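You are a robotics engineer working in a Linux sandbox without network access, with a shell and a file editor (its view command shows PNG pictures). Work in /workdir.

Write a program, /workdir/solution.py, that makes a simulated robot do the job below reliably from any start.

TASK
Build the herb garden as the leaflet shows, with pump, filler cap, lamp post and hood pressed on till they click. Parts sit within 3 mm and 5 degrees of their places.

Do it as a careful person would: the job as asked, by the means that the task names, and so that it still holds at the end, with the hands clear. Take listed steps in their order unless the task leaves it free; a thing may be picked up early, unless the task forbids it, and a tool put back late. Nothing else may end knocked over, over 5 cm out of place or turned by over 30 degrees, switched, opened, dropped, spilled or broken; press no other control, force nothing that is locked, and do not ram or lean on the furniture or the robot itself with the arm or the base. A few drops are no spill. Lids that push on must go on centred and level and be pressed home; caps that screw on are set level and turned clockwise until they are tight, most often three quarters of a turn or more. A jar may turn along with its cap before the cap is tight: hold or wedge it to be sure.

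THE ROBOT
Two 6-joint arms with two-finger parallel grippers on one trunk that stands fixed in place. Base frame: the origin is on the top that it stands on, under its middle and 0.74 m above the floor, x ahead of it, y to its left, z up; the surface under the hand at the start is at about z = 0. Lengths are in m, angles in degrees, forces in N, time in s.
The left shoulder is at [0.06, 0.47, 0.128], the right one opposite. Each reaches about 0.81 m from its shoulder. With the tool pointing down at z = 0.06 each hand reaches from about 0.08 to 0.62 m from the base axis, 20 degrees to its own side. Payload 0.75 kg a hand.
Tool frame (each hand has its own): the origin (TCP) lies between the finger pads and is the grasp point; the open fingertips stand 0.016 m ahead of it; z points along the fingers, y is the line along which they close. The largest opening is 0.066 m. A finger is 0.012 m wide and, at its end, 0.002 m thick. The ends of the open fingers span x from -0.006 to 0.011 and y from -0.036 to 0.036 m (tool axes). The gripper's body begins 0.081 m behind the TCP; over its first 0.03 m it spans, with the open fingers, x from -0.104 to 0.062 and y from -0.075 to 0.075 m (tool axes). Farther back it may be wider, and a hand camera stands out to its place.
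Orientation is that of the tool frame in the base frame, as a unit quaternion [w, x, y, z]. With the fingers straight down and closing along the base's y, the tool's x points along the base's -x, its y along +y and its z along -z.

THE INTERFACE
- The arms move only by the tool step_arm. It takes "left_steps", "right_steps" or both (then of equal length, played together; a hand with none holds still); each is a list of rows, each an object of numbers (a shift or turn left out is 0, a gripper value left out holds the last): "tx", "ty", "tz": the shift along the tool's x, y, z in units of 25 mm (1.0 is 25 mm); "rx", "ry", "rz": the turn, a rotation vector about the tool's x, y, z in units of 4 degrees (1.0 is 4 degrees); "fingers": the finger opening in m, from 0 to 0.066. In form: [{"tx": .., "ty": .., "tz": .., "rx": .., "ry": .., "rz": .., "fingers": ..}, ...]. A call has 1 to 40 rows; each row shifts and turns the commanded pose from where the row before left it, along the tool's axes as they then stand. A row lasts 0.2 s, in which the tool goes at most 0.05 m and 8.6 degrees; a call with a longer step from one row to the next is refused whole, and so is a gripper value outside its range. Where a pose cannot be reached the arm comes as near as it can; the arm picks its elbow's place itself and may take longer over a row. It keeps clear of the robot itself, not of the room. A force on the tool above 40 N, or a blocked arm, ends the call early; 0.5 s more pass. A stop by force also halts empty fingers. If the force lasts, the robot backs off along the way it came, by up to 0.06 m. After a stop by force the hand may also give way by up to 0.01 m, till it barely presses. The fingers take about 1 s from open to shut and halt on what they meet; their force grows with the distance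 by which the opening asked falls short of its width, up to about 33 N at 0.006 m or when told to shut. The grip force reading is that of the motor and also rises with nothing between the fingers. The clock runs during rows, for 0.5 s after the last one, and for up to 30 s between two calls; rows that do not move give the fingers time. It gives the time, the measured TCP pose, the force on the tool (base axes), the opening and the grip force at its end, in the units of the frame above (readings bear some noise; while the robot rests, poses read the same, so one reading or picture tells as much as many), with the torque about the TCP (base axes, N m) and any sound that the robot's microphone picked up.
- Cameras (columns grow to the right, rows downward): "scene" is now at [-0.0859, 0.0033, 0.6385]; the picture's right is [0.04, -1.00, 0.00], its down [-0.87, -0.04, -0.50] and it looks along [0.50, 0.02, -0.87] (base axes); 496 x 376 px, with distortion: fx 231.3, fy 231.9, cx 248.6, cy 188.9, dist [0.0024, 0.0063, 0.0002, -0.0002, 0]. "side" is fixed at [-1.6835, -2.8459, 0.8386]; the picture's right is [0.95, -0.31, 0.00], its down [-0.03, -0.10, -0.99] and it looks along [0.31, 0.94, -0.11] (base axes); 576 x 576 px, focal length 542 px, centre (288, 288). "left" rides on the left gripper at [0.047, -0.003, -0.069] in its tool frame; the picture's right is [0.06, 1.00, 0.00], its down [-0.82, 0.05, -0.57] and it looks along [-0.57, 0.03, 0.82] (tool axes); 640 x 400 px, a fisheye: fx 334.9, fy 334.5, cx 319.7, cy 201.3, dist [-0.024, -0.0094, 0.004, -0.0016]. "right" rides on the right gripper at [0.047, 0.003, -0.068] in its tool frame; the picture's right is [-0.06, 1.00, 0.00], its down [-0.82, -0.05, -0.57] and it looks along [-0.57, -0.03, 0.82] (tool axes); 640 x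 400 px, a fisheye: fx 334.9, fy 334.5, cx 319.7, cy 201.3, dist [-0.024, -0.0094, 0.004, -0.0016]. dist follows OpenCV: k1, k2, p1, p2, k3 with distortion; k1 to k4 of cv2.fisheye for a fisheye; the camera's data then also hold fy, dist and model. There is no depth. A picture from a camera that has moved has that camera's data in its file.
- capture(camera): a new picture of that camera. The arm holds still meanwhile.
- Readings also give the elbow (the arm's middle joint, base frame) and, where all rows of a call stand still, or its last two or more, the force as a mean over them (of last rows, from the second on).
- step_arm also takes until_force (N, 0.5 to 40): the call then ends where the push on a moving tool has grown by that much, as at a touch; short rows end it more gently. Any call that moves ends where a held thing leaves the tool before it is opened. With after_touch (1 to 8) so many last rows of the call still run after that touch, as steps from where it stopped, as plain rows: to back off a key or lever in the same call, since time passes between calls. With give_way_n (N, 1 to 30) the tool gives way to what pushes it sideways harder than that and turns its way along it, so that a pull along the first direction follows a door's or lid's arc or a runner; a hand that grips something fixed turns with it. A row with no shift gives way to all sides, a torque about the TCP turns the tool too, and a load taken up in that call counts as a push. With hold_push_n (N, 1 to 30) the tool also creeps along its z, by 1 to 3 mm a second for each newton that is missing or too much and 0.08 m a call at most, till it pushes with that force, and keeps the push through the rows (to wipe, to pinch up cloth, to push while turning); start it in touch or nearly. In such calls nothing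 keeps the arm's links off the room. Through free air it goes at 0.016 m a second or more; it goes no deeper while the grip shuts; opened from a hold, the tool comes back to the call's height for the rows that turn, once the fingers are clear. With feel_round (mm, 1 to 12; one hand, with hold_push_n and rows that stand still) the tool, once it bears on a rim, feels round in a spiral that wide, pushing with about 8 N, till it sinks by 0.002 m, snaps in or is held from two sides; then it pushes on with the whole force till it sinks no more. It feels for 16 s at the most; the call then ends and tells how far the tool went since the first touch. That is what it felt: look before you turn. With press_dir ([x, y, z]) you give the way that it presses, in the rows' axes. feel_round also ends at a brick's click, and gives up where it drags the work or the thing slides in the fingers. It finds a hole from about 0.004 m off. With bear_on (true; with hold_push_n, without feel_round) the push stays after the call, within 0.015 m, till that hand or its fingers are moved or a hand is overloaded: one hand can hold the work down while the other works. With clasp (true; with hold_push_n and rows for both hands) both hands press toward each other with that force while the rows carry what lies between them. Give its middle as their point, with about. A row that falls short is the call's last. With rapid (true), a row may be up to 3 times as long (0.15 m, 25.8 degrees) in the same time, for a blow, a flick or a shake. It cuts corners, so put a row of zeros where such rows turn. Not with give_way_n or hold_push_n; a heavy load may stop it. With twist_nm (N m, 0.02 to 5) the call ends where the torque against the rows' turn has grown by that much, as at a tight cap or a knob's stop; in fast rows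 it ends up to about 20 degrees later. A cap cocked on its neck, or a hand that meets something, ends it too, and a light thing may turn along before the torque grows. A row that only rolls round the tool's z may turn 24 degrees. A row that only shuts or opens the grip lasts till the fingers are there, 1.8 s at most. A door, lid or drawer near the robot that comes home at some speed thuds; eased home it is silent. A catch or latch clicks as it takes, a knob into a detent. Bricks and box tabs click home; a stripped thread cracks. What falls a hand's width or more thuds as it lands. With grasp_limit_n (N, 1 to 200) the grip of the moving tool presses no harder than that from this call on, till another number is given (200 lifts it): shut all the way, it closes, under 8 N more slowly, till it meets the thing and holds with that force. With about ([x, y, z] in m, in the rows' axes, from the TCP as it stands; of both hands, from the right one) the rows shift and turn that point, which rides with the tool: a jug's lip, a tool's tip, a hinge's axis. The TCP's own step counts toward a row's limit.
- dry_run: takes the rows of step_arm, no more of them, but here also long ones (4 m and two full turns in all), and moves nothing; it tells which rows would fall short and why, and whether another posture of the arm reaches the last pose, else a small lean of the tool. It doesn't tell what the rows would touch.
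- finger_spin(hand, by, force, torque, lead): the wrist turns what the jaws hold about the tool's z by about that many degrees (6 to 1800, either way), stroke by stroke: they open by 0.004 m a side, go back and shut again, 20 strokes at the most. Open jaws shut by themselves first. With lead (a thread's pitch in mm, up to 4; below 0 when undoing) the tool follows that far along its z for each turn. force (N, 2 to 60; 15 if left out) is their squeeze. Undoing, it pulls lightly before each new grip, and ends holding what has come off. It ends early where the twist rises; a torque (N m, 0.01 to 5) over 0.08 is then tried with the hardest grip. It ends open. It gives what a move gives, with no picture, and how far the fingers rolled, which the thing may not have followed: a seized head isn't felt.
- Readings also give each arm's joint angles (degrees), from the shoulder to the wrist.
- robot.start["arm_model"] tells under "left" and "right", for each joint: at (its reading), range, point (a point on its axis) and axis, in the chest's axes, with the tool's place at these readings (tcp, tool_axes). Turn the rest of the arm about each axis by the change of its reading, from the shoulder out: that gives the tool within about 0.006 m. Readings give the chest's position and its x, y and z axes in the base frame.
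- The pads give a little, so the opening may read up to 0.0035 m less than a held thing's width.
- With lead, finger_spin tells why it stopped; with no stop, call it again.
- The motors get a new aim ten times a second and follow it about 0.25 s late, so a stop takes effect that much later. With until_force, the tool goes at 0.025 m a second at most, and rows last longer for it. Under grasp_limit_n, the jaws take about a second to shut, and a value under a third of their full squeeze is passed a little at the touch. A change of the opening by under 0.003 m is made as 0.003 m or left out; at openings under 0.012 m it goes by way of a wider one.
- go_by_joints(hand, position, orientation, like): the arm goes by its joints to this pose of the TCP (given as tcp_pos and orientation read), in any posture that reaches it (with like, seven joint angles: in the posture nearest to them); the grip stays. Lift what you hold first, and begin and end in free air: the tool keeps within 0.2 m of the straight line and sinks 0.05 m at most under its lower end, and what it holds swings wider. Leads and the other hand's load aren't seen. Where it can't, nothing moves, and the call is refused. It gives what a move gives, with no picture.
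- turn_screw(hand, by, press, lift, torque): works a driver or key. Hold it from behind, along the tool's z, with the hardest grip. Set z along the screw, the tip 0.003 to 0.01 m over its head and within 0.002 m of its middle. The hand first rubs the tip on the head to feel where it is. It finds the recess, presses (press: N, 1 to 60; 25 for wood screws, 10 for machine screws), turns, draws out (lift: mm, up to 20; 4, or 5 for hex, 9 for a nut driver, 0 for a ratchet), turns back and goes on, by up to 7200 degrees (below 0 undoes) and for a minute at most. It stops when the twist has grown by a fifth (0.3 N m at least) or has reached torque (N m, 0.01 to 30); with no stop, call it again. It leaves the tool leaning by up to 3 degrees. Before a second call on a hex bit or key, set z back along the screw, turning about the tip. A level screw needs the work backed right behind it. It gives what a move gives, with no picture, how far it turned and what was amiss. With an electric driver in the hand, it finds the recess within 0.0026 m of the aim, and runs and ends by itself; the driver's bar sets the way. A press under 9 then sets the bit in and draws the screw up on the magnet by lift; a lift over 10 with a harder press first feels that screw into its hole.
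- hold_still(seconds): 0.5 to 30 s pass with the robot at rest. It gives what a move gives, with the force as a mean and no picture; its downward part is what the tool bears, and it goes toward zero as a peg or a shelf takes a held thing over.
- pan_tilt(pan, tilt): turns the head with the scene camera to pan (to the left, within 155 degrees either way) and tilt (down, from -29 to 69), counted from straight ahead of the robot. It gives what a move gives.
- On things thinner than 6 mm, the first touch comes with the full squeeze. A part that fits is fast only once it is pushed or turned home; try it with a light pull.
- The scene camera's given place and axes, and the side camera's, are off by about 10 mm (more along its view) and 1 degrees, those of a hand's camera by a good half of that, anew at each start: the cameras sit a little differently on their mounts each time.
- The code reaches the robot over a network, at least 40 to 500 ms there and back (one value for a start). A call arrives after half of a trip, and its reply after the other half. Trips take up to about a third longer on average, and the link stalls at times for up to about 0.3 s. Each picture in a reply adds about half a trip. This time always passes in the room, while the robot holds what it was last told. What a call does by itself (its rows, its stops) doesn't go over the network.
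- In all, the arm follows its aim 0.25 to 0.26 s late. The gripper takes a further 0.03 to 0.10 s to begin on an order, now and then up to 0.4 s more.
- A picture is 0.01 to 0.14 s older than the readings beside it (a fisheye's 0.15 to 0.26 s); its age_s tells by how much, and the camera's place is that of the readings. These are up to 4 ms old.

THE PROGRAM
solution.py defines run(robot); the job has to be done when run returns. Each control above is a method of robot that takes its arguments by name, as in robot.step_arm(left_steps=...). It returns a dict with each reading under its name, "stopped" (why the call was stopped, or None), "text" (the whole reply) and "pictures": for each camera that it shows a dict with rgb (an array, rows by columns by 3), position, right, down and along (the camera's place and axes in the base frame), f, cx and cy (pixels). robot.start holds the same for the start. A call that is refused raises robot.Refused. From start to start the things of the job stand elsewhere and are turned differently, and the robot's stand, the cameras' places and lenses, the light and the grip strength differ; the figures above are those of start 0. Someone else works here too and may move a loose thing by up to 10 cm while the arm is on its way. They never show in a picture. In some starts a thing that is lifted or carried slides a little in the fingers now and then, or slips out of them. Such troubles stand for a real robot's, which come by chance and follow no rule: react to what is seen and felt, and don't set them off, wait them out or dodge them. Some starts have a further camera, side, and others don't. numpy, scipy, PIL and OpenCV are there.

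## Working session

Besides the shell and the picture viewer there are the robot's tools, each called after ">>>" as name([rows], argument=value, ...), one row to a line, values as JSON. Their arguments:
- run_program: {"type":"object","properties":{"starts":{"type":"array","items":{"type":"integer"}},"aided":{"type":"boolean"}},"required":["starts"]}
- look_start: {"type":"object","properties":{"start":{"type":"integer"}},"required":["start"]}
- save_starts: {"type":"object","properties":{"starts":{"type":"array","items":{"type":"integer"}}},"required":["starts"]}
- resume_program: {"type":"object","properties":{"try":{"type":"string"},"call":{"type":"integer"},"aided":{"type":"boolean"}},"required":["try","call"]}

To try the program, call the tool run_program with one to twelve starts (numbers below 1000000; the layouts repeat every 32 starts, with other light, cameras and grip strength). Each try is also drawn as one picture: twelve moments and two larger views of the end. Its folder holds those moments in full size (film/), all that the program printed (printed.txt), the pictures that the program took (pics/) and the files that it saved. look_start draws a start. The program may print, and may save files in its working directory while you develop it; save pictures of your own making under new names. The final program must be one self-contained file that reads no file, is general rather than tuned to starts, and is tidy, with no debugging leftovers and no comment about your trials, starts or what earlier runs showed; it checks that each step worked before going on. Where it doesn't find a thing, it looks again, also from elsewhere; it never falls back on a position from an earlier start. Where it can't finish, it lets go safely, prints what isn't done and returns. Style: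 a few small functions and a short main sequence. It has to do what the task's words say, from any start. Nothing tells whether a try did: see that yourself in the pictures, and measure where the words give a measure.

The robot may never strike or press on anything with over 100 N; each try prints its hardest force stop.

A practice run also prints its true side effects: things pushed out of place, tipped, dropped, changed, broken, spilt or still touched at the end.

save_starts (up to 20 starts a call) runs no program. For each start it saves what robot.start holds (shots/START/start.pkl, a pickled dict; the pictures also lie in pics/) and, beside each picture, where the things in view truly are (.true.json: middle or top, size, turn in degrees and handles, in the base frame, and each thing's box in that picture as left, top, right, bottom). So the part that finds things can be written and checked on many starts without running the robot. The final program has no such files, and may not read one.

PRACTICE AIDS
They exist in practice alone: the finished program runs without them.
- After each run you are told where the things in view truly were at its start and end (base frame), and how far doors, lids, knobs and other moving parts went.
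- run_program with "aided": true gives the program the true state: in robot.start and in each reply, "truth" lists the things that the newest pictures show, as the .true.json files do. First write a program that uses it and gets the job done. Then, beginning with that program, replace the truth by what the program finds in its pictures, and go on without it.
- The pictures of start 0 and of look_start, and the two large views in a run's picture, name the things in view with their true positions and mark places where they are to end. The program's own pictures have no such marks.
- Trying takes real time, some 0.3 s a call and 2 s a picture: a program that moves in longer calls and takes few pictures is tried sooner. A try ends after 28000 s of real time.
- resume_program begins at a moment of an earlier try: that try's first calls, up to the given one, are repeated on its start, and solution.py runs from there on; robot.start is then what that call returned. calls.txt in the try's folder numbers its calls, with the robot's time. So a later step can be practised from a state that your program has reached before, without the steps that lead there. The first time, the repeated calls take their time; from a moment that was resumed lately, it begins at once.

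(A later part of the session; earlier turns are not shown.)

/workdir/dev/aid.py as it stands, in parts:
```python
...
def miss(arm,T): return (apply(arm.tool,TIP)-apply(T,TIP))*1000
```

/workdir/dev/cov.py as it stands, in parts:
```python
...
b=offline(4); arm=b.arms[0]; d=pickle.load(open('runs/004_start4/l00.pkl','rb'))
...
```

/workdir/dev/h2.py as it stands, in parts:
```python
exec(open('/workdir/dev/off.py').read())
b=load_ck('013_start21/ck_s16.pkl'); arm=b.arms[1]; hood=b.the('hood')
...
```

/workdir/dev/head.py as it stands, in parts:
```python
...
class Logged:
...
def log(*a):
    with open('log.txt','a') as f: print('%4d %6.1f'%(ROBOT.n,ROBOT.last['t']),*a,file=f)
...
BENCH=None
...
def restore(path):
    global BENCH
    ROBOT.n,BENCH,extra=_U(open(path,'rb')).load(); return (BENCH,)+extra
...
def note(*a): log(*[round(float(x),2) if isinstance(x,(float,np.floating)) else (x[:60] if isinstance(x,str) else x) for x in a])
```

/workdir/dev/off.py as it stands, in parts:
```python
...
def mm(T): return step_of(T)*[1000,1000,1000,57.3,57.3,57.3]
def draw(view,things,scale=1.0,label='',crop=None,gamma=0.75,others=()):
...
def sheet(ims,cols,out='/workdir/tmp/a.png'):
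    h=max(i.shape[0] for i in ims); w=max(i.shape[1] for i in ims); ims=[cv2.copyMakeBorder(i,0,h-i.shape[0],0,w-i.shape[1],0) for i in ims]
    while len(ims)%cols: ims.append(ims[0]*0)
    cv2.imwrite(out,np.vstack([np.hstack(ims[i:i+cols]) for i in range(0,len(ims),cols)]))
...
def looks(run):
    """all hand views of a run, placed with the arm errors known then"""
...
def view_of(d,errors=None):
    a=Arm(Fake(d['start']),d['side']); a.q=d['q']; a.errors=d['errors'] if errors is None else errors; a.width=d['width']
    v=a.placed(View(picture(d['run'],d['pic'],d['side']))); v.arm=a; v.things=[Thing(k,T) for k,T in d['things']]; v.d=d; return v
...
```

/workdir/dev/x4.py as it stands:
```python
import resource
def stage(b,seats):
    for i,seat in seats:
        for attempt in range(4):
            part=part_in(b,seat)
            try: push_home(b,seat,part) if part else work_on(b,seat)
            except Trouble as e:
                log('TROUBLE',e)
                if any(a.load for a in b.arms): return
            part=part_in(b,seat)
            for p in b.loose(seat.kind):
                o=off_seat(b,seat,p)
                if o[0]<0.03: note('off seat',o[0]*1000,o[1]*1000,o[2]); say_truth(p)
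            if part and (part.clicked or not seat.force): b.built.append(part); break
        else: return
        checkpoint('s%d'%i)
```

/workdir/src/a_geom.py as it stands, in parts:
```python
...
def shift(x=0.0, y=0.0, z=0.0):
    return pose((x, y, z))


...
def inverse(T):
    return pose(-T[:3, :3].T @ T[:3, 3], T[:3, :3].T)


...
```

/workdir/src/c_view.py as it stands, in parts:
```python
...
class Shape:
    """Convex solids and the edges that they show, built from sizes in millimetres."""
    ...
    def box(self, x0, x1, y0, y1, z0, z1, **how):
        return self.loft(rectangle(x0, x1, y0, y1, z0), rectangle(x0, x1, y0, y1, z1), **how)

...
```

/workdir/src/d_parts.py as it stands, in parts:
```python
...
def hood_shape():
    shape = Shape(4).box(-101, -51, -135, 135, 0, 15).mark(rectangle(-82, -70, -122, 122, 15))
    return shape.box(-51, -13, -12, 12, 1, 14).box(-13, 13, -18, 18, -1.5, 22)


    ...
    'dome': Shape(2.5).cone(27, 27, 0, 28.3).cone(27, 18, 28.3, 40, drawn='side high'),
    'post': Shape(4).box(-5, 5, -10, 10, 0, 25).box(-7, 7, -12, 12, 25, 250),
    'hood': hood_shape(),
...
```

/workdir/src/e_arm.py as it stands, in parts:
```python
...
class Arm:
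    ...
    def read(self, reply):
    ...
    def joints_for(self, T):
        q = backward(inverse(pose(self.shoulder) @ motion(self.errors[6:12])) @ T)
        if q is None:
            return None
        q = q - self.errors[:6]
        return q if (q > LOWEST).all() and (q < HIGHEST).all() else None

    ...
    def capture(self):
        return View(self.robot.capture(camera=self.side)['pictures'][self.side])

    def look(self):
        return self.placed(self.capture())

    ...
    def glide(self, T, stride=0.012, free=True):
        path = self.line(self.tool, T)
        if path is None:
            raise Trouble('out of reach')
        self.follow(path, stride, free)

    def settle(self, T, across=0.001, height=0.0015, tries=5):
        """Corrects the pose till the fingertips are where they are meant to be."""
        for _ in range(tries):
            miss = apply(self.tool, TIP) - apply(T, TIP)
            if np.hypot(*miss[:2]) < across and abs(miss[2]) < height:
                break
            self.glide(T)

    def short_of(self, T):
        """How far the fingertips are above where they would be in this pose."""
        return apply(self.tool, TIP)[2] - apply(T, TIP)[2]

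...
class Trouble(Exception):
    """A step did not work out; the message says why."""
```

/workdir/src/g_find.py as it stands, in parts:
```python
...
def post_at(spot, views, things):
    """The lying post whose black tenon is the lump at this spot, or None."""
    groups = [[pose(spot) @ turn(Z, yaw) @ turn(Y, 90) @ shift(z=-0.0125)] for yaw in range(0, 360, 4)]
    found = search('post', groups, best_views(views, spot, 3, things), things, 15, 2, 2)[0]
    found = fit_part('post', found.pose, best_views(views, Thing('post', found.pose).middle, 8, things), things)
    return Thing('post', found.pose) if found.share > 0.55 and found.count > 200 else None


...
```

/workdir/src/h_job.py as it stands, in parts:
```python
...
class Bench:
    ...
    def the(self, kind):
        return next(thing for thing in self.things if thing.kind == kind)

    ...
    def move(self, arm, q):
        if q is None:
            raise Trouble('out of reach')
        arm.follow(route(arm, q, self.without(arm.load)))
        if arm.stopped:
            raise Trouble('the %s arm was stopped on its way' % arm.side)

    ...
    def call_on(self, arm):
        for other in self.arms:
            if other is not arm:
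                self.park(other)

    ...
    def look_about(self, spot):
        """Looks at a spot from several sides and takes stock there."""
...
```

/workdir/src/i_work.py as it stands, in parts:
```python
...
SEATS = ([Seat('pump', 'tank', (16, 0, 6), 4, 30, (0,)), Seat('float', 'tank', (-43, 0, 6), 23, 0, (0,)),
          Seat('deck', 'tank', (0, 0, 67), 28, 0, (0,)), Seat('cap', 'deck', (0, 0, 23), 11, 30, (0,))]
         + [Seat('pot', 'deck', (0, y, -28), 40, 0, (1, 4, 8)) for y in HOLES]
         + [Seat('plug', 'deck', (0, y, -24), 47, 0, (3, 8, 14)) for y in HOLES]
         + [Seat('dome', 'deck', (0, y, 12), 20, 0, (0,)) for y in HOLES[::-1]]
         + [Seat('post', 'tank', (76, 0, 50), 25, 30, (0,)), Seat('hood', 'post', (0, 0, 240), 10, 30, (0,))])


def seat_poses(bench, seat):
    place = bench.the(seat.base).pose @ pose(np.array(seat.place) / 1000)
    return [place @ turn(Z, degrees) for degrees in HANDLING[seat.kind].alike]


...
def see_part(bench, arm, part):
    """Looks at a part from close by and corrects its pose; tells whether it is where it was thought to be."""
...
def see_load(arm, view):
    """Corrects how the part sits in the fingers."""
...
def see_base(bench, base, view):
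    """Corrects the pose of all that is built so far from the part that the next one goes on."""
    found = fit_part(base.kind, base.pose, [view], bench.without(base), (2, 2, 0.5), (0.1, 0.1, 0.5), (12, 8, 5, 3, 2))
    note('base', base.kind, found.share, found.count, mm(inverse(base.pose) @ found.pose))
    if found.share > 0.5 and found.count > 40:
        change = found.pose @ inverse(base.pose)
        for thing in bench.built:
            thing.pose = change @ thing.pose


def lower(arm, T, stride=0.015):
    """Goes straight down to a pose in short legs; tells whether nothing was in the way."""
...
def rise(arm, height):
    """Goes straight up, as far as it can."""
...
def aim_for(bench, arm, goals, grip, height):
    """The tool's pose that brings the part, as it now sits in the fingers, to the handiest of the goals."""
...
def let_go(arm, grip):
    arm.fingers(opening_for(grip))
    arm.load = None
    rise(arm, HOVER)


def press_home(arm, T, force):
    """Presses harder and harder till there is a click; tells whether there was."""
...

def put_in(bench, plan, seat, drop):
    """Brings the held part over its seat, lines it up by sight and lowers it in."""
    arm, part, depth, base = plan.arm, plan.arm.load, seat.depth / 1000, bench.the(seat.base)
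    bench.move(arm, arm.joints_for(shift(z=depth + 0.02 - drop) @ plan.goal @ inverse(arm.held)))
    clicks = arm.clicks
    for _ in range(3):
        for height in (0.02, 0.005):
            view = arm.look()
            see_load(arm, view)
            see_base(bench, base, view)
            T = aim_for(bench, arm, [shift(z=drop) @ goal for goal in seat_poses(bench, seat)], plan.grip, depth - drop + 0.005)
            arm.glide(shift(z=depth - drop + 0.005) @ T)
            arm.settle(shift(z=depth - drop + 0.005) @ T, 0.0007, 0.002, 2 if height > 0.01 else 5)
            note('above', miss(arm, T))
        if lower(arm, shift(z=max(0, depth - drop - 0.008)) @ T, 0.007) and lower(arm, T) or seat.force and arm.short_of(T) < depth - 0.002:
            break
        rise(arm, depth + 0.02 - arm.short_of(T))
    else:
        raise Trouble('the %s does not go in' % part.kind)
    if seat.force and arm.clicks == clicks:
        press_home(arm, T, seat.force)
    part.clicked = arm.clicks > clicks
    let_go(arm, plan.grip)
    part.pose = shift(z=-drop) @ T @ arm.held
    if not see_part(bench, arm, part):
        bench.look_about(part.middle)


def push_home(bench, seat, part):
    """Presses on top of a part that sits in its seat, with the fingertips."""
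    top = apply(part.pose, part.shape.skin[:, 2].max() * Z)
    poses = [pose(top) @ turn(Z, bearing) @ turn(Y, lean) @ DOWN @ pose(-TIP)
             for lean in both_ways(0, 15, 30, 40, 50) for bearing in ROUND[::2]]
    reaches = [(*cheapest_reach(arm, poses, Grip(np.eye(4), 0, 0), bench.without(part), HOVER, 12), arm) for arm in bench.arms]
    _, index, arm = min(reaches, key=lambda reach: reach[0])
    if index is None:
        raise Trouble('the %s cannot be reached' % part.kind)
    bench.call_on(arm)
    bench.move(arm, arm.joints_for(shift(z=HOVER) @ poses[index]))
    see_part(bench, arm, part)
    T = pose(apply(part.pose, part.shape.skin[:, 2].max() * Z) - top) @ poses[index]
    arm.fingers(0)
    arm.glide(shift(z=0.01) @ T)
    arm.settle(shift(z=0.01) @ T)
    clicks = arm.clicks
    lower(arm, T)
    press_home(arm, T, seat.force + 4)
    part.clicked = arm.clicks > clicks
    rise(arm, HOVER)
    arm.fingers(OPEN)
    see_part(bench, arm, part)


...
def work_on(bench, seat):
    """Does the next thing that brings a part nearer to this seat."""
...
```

View /workdir/tmp/a.png

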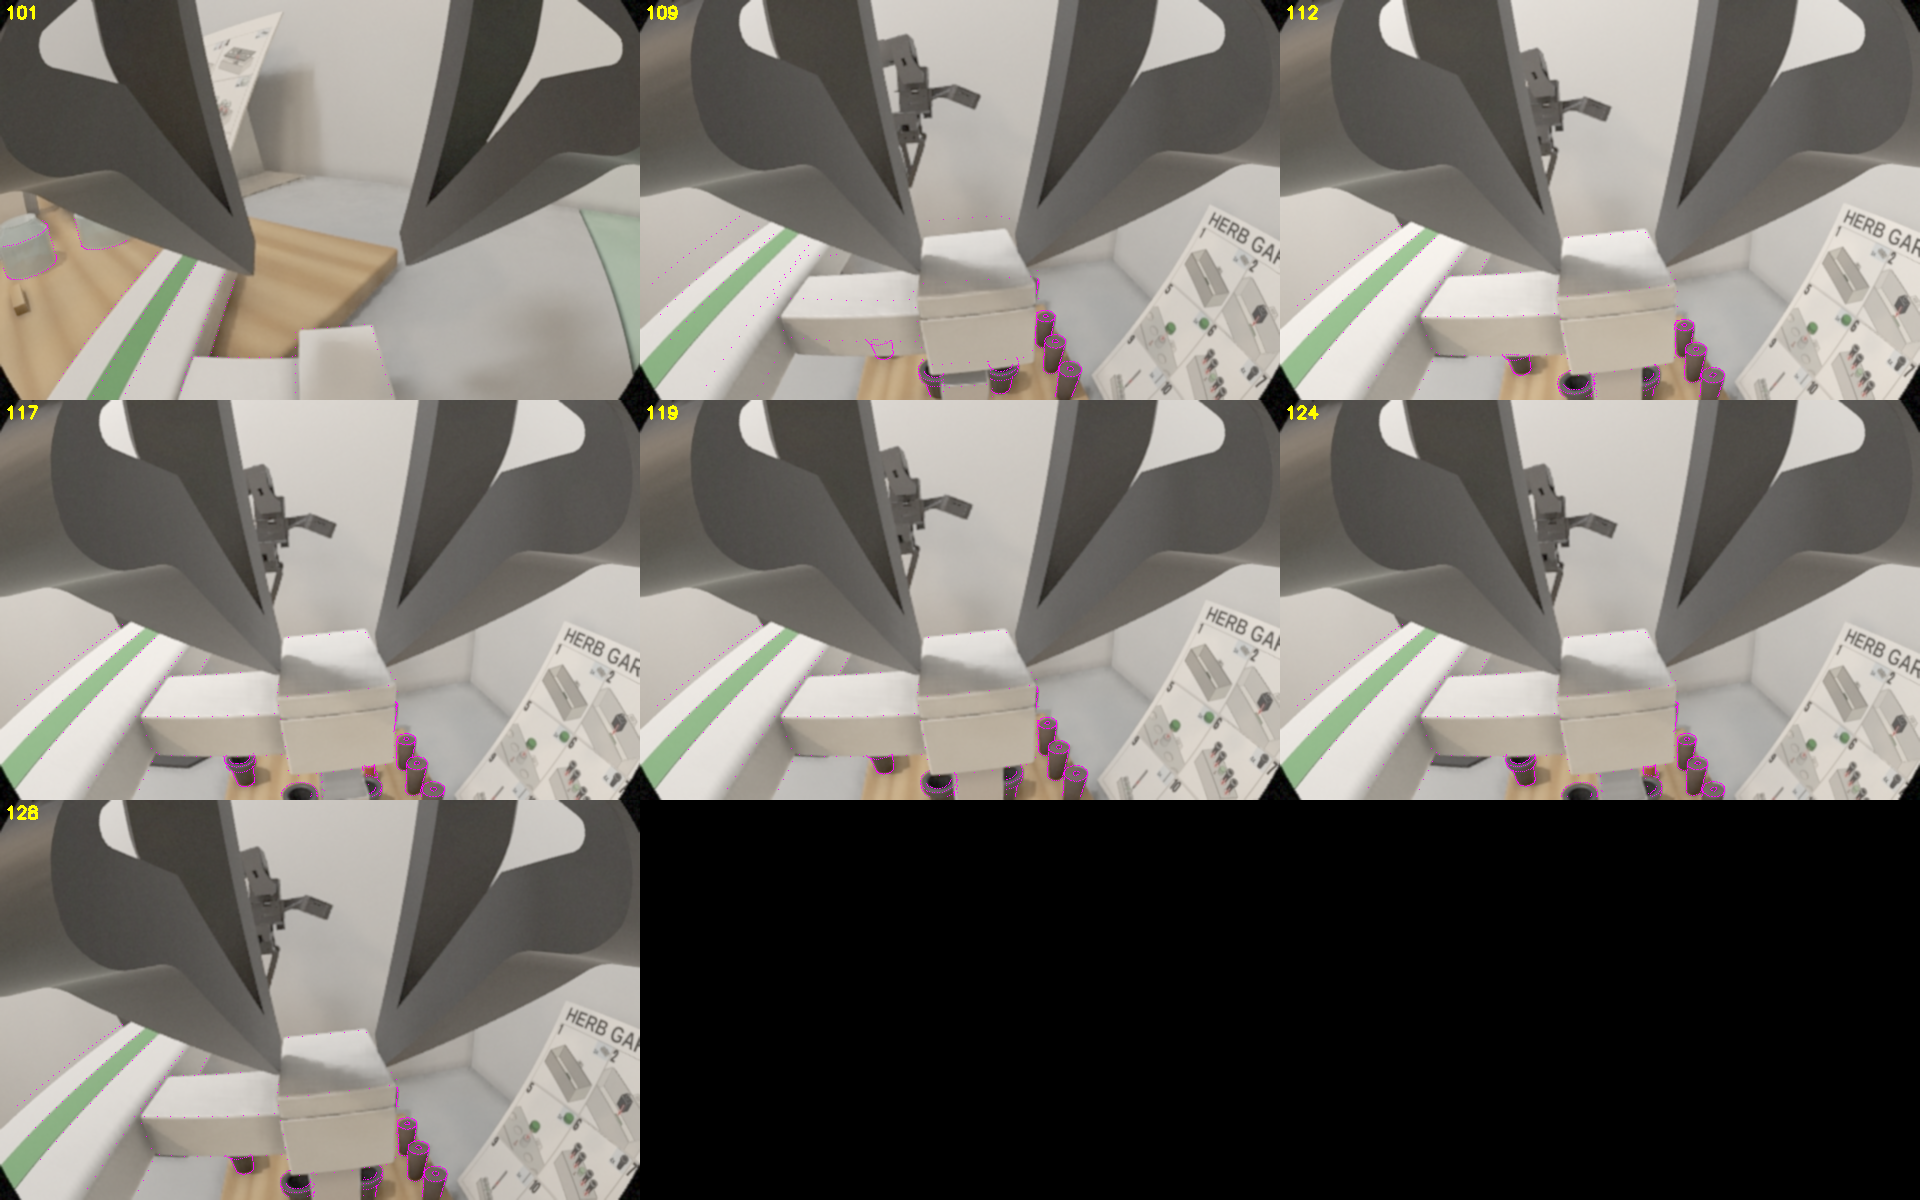

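```bash
cd /workdir; cat > dev/h3.py <<'E'
exec(open('/workdir/dev/off.py').read())
L=looks(sys.argv[1]); x0,x1,y0,y1,s=map(int,sys.argv[2].split(','))
ims=[]
for n in sys.argv[4:]:
    v=view_of(L[int(n)]); ts=[t for t in v.things if t.kind in('post','hood')]
    for t in ts: 
        t.shape=copy.deepcopy(t.shape); e=t.shape.edges; t.shape.edges=np.concatenate([e+np.array([1,0,0,0])[:,None]*e[:,1:2]*k for k in (-0.0013,0,0.0013)]); t.shape.sharp=np.tile(t.shape.sharp,3)
    im=draw(v,ts,s,gamma=1.2,others=ts)[y0*s:y1*s,x0*s:x1*s].copy(); cv2.putText(im,n,(5,18),0,0.6,(0,255,255),2); ims.append(im)
    p,h=[[t for t in ts if t.kind==k][0] for k in('post','hood')]; print(n,mm(inverse(p.pose)@h.pose))
sheet(ims,int(sys.argv[3]))
E
python dev/h3.py 014 240,440,210,400,4 2 109 112 117 119
```

```text
109 [  2.43  -0.93 268.69  -0.16   0.36   0.08]
112 [  0.1    0.48 254.98   0.07  -0.07  -0.09]
117 [ -2.66  -0.88 271.54   1.32  -0.63   0.37]
119 [  0.03   0.32 254.4    0.06   0.14  -0.06]
```

View /workdir/tmp/a.png

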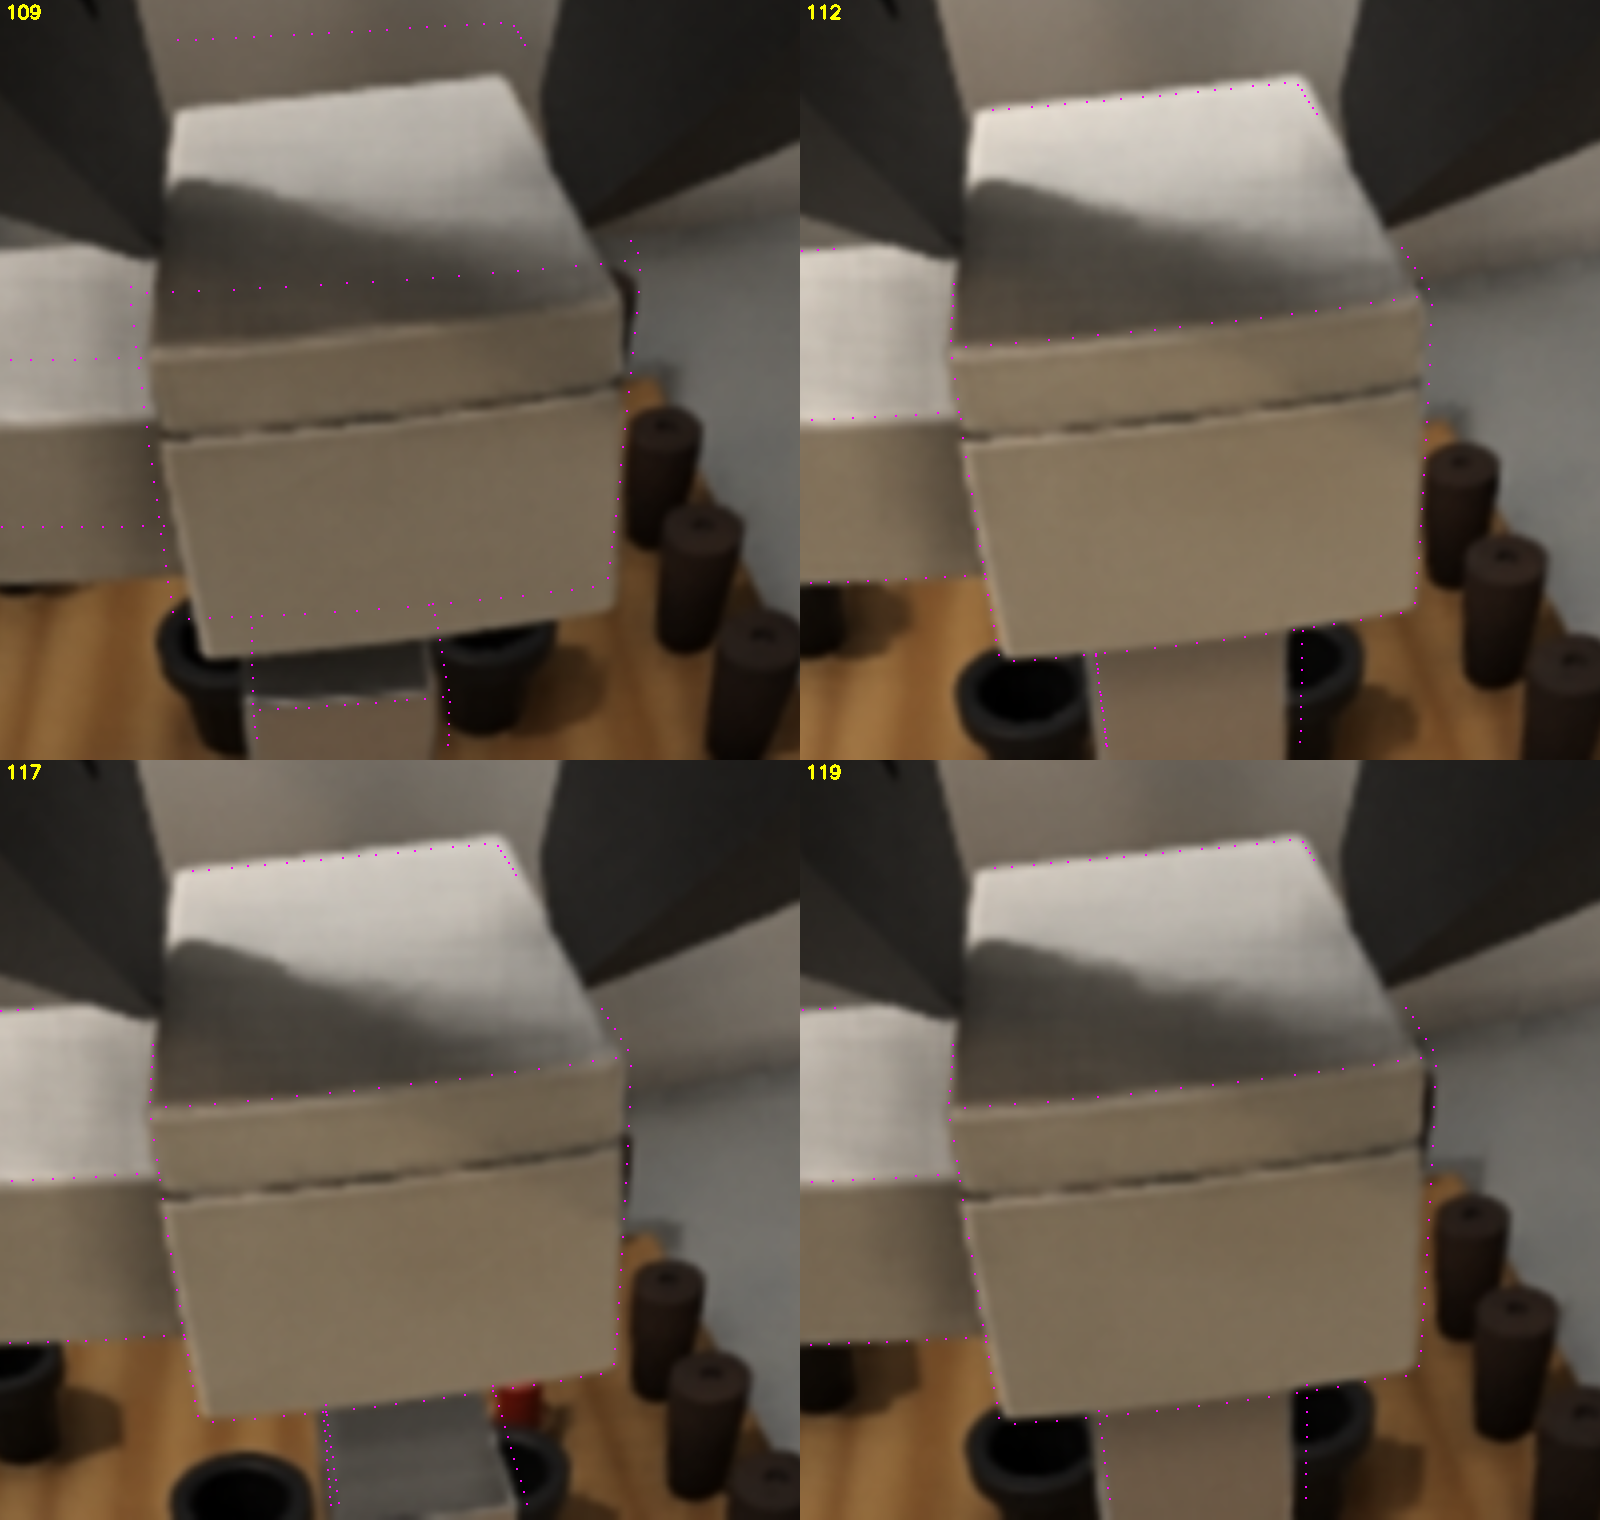

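```bash
cd /workdir; python - <<'E'
import re
def sub(f,a,b):
    s=open(f).read(); assert a in s,(f,a); open(f,'w').write(s.replace(a,b))
sub('src/d_parts.py',"'post': Shape(4)","'post': Shape(2)")
sub('src/d_parts.py',".box(-13, 13, -18, 18, -1.5, 22)",".box(-12.8, 12.8, -17.8, 17.8, -1, 22)")
sub('src/g_find.py',"found.count > 200","found.count > 400")
sub('src/i_work.py',"found.count > 40:","found.count > 11:")
sub('src/i_work.py',"(0, 0, 240), 10, 30","(0, 0, 233), 18, 30")
s=open('src/i_work.py').read()
a=s.index("def put_in"); b=s.index("def push_home")
s=s[:a]+'''def line_up(bench, plan, seat, drop, nudge):
    """Brings the held part to just over its seat by sight; gives the tool's pose with the part let down."""
    arm, above = plan.arm, seat.depth / 1000 - drop + 0.005
    for tries in (2, 5):
        view = arm.look()
        see_load(arm, view)
        see_base(bench, bench.the(seat.base), view)
        T = aim_for(bench, arm, [shift(*nudge, drop) @ goal for goal in seat_poses(bench, seat)], plan.grip, above)
        arm.glide(shift(z=above) @ T)
        arm.settle(shift(z=above) @ T, 0.0006, 0.002, tries)
        note('above', miss(arm, T))
    return T


def put_in(bench, plan, seat, drop):
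    """Brings the held part over its seat, lines it up and lowers it in; where it lands on a rim it tries beside."""
    arm, part, depth = plan.arm, plan.arm.load, seat.depth / 1000 - drop
    bench.move(arm, arm.joints_for(shift(z=depth + 0.02) @ plan.goal @ inverse(arm.held)))
    clicks = arm.clicks
    for nudge in NUDGES:
        T = line_up(bench, plan, seat, drop, nudge)
        if lower(arm, shift(z=max(0, depth - 0.008)) @ T, 0.007) and lower(arm, T) or seat.force and arm.short_of(T) < depth / 2:
            break
        rise(arm, depth + 0.017 - arm.short_of(T))
    else:
        raise Trouble('the %s does not go in' % part.kind)
    if seat.force and arm.clicks == clicks:
        press_home(arm, T, seat.force)
    part.clicked = arm.clicks > clicks
    let_go(arm, plan.grip)
    part.pose = shift(z=-drop) @ T @ arm.held
    if not see_part(bench, arm, part):
        bench.look_about(part.middle)


'''+s[b:]
s=s.replace('''

def seat_poses''','''NUDGES = np.array([(0, 0), (0, 0), (0, 1), (0, -1), (1, 0), (-1, 0), (0, 2), (0, -2)]) / 1000


def seat_poses''',1).replace("])\n\nNUDGES","])\nNUDGES")
open('src/i_work.py','w').write(s)
E
cat > dev/r.py <<'E'
def run(robot):
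    global ROBOT,BENCH
    ROBOT=Logged(robot); b,=restore('/workdir/runs/013_start21/ck_s16.pkl')
    for a in b.arms: a.read(robot.start)
    b.the('post').pose=seat_poses(b,SEATS[16])[0]
    try:
        work_on(b,SEATS[17])
        note(mm(inverse(b.the('post').pose)@b.the('hood').pose))
        b.call_on(b.arms[0]); robot.capture(camera='scene')
    except Exception: log(traceback.format_exc())
E
sed -n 8,16p src/i_work.py; dev/build.sh dev/head.py dev/aid.py dev/x4.py dev/r.py
```

```text
SEATS = ([Seat('pump', 'tank', (16, 0, 6), 4, 30, (0,)), Seat('float', 'tank', (-43, 0, 6), 23, 0, (0,)),
          Seat('deck', 'tank', (0, 0, 67), 28, 0, (0,)), Seat('cap', 'deck', (0, 0, 23), 11, 30, (0,))]
         + [Seat('pot', 'deck', (0, y, -28), 40, 0, (1, 4, 8)) for y in HOLES]
         + [Seat('plug', 'deck', (0, y, -24), 47, 0, (3, 8, 14)) for y in HOLES]
         + [Seat('dome', 'deck', (0, y, 12), 20, 0, (0,)) for y in HOLES[::-1]]
         + [Seat('post', 'tank', (76, 0, 50), 25, 30, (0,)), Seat('hood', 'post', (0, 0, 233), 18, 30, (0,))])
NUDGES = np.array([(0, 0), (0, 0), (0, 1), (0, -1), (1, 0), (-1, 0), (0, 2), (0, -2)]) / 1000


1724 solution.py
```

>>> resume_program(try="013_start21", call=97)

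```text
start 21: the program ran to its end; ended at 246 s after 30 calls; force stops 0; side effects: none; picture: runs/015_start21/film.png
truly, at the start (base frame, m): level float middle [0.411, 0.299, 0.06], turned -90.0 degrees; pot deck middle [0.44, -0.001, 0.033], turned -90.0 degrees; net pot middle [0.287, 0.456, 0.019], turned 2.0 degrees; seed plug middle [0.473, 0.315, 0.045], turned 9.0 degrees; seedling dome middle [0.223, -0.211, 0.036], turned -90.0 degrees; net pot middle [0.217, 0.321, 0.042], turned -104.0 degrees; seed plug middle [0.47, 0.255, 0.045], turned 174.0 degrees; seedling dome middle [0.305, -0.211, 0.036], turned -90.0 degrees; net pot middle [0.305, 0.234, 0.042], turned -2.0 degrees; seed plug middle [0.476, 0.425, 0.045], turned 16.0 degrees; seedling dome middle [0.387, -0.211, 0.036], turned -90.0 degrees; net pot middle [0.39, 0.234, 0.042], turned 145.0 degrees; seed plug middle [0.473, 0.197, 0.045], turned -175.0 degrees; seedling dome middle [0.484, -0.221, 0.036], turned 6.0 degrees; water pump middle [0.392, 0.48, 0.023], turned -8.0 degrees; filler cap middle [0.359, 0.371, 0.023], turned -143.0 degrees
truly, at the end (base frame, m): level float middle [0.411, 0.299, 0.06], turned -90.0 degrees; pot deck middle [0.44, -0.001, 0.033], turned -90.0 degrees; net pot middle [0.287, 0.456, 0.019], turned 2.0 degrees; seed plug middle [0.473, 0.315, 0.045], turned 9.0 degrees; seedling dome middle [0.223, -0.211, 0.036], turned -90.0 degrees; net pot middle [0.217, 0.321, 0.042], turned -104.0 degrees; seed plug middle [0.47, 0.255, 0.045], turned 174.0 degrees; seedling dome middle [0.305, -0.211, 0.036], turned -90.0 degrees; net pot middle [0.305, 0.234, 0.042], turned -2.0 degrees; seed plug middle [0.476, 0.425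, 0.045], turned 16.0 degrees; seedling dome middle [0.387, -0.211, 0.036], turned -90.0 degrees; net pot middle [0.39, 0.234, 0.042], turned 145.0 degrees; seed plug middle [0.473, 0.197, 0.045], turned -175.0 degrees; seedling dome middle [0.484, -0.221, 0.036], turned 6.0 degrees; water pump middle [0.392, 0.48, 0.023], turned -8.0 degrees; filler cap middle [0.359, 0.371, 0.023], turned -143.0 degrees
```

```bash
cd /workdir; dev/lg 015
```

```text
 97 190.9 ===== 'hood', base='post', place=(0, 0, 233) drop 0.0 from [ 323.6 -437.7 29.79] right 2.05 leans 38.29 38.0
 101 202.6 see hood 0.79 164 [-1.43 -1.57 1.36]
 104 207.4 lower 11.31 [ 0.42 0.08 10.94] [-0.1 0.5 1.9]
 105 209.2 lower 0.0 [-0.6 0.08 -0.08] [ 0.9 -0.9 2.2]
 106 210.6 gripped 25.7 26.0 [-0.28 -0.47 -0.35]
 109 220.2 load hood 0.79 147 [-0.11 0.22 1.32 -1. 0.24 -0.42]
 109 220.2 base post 0.96 24 [ 0.05 0.6 0.18 -0. -0. 0.02]
 112 224.6 above [-0.92 1.02 22.6 ]
 113 224.6 load hood 0.78 147 [ 0.05 -0.43 0.17 -0.03 -0.23 0.34]
 113 224.6 base post 0.97 33 [-0.61 -0.12 0.01 0. -0.01 -0.07]
 114 225.9 above [ 0.45 -0.19 21.26]
 115 227.4 lower 5.63 [-0.06 -0.77 7.41] [2.9 2.4 2. ]
 116 229.0 lower 0.0 [-0.01 -0.95 2.99] [4.3 3.7 3. ]
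 117 230.8 lower 0.0 [-0.02 -1.11 5.52] [3.7 2.5 4. ]
 118 231.9 press 6.0 [-0.11 -1.69 2.71] [-1.5 -2.3 2.9] 0
 119 233.2 press 12.0 [ 0.29 -1.35 2.83] [ 2.1 0.3 18.3] 0
 120 234.4 press 18.0 [-0.09 -1.31 2.33] [-0.4 -0.9 18.5] 0
 121 235.5 >> step_arm {} heard: snap
 121 235.5 press 24.0 [ 0.35 -1.27 1.5 ] [ 3.2 2.1 29. ] 1
 125 240.6 see hood 0.73 169 [-0.25 -1.56 2.51]
 125 240.6 [ -0.13 -2.46 236. -0.81 0.02 -0.96]
```

```bash
cd /workdir; ls runs/015_start21/film | tail -5; python - <<'E'
import cv2,glob,numpy as np
fs=sorted(glob.glob('runs/015_start21/pics/*.png')); print(fs)
a=cv2.imread(fs[-1]); b=cv2.imread([f for f in fs if 'right' in f][-1])[::-1,::-1]
cv2.imwrite('tmp/a.png',np.hstack([cv2.resize(a,(792,600)),cv2.resize(b,(960,600))]))
E
```

```text
07_246s.png
08_246s.png
09_246s.png
10_246s.png
11_246s.png
['runs/015_start21/pics/126_right.png', 'runs/015_start21/pics/131_right.png', 'runs/015_start21/pics/140_right.png', 'runs/015_start21/pics/144_right.png', 'runs/015_start21/pics/157_right.png', 'runs/015_start21/pics/160_scene.png']
```

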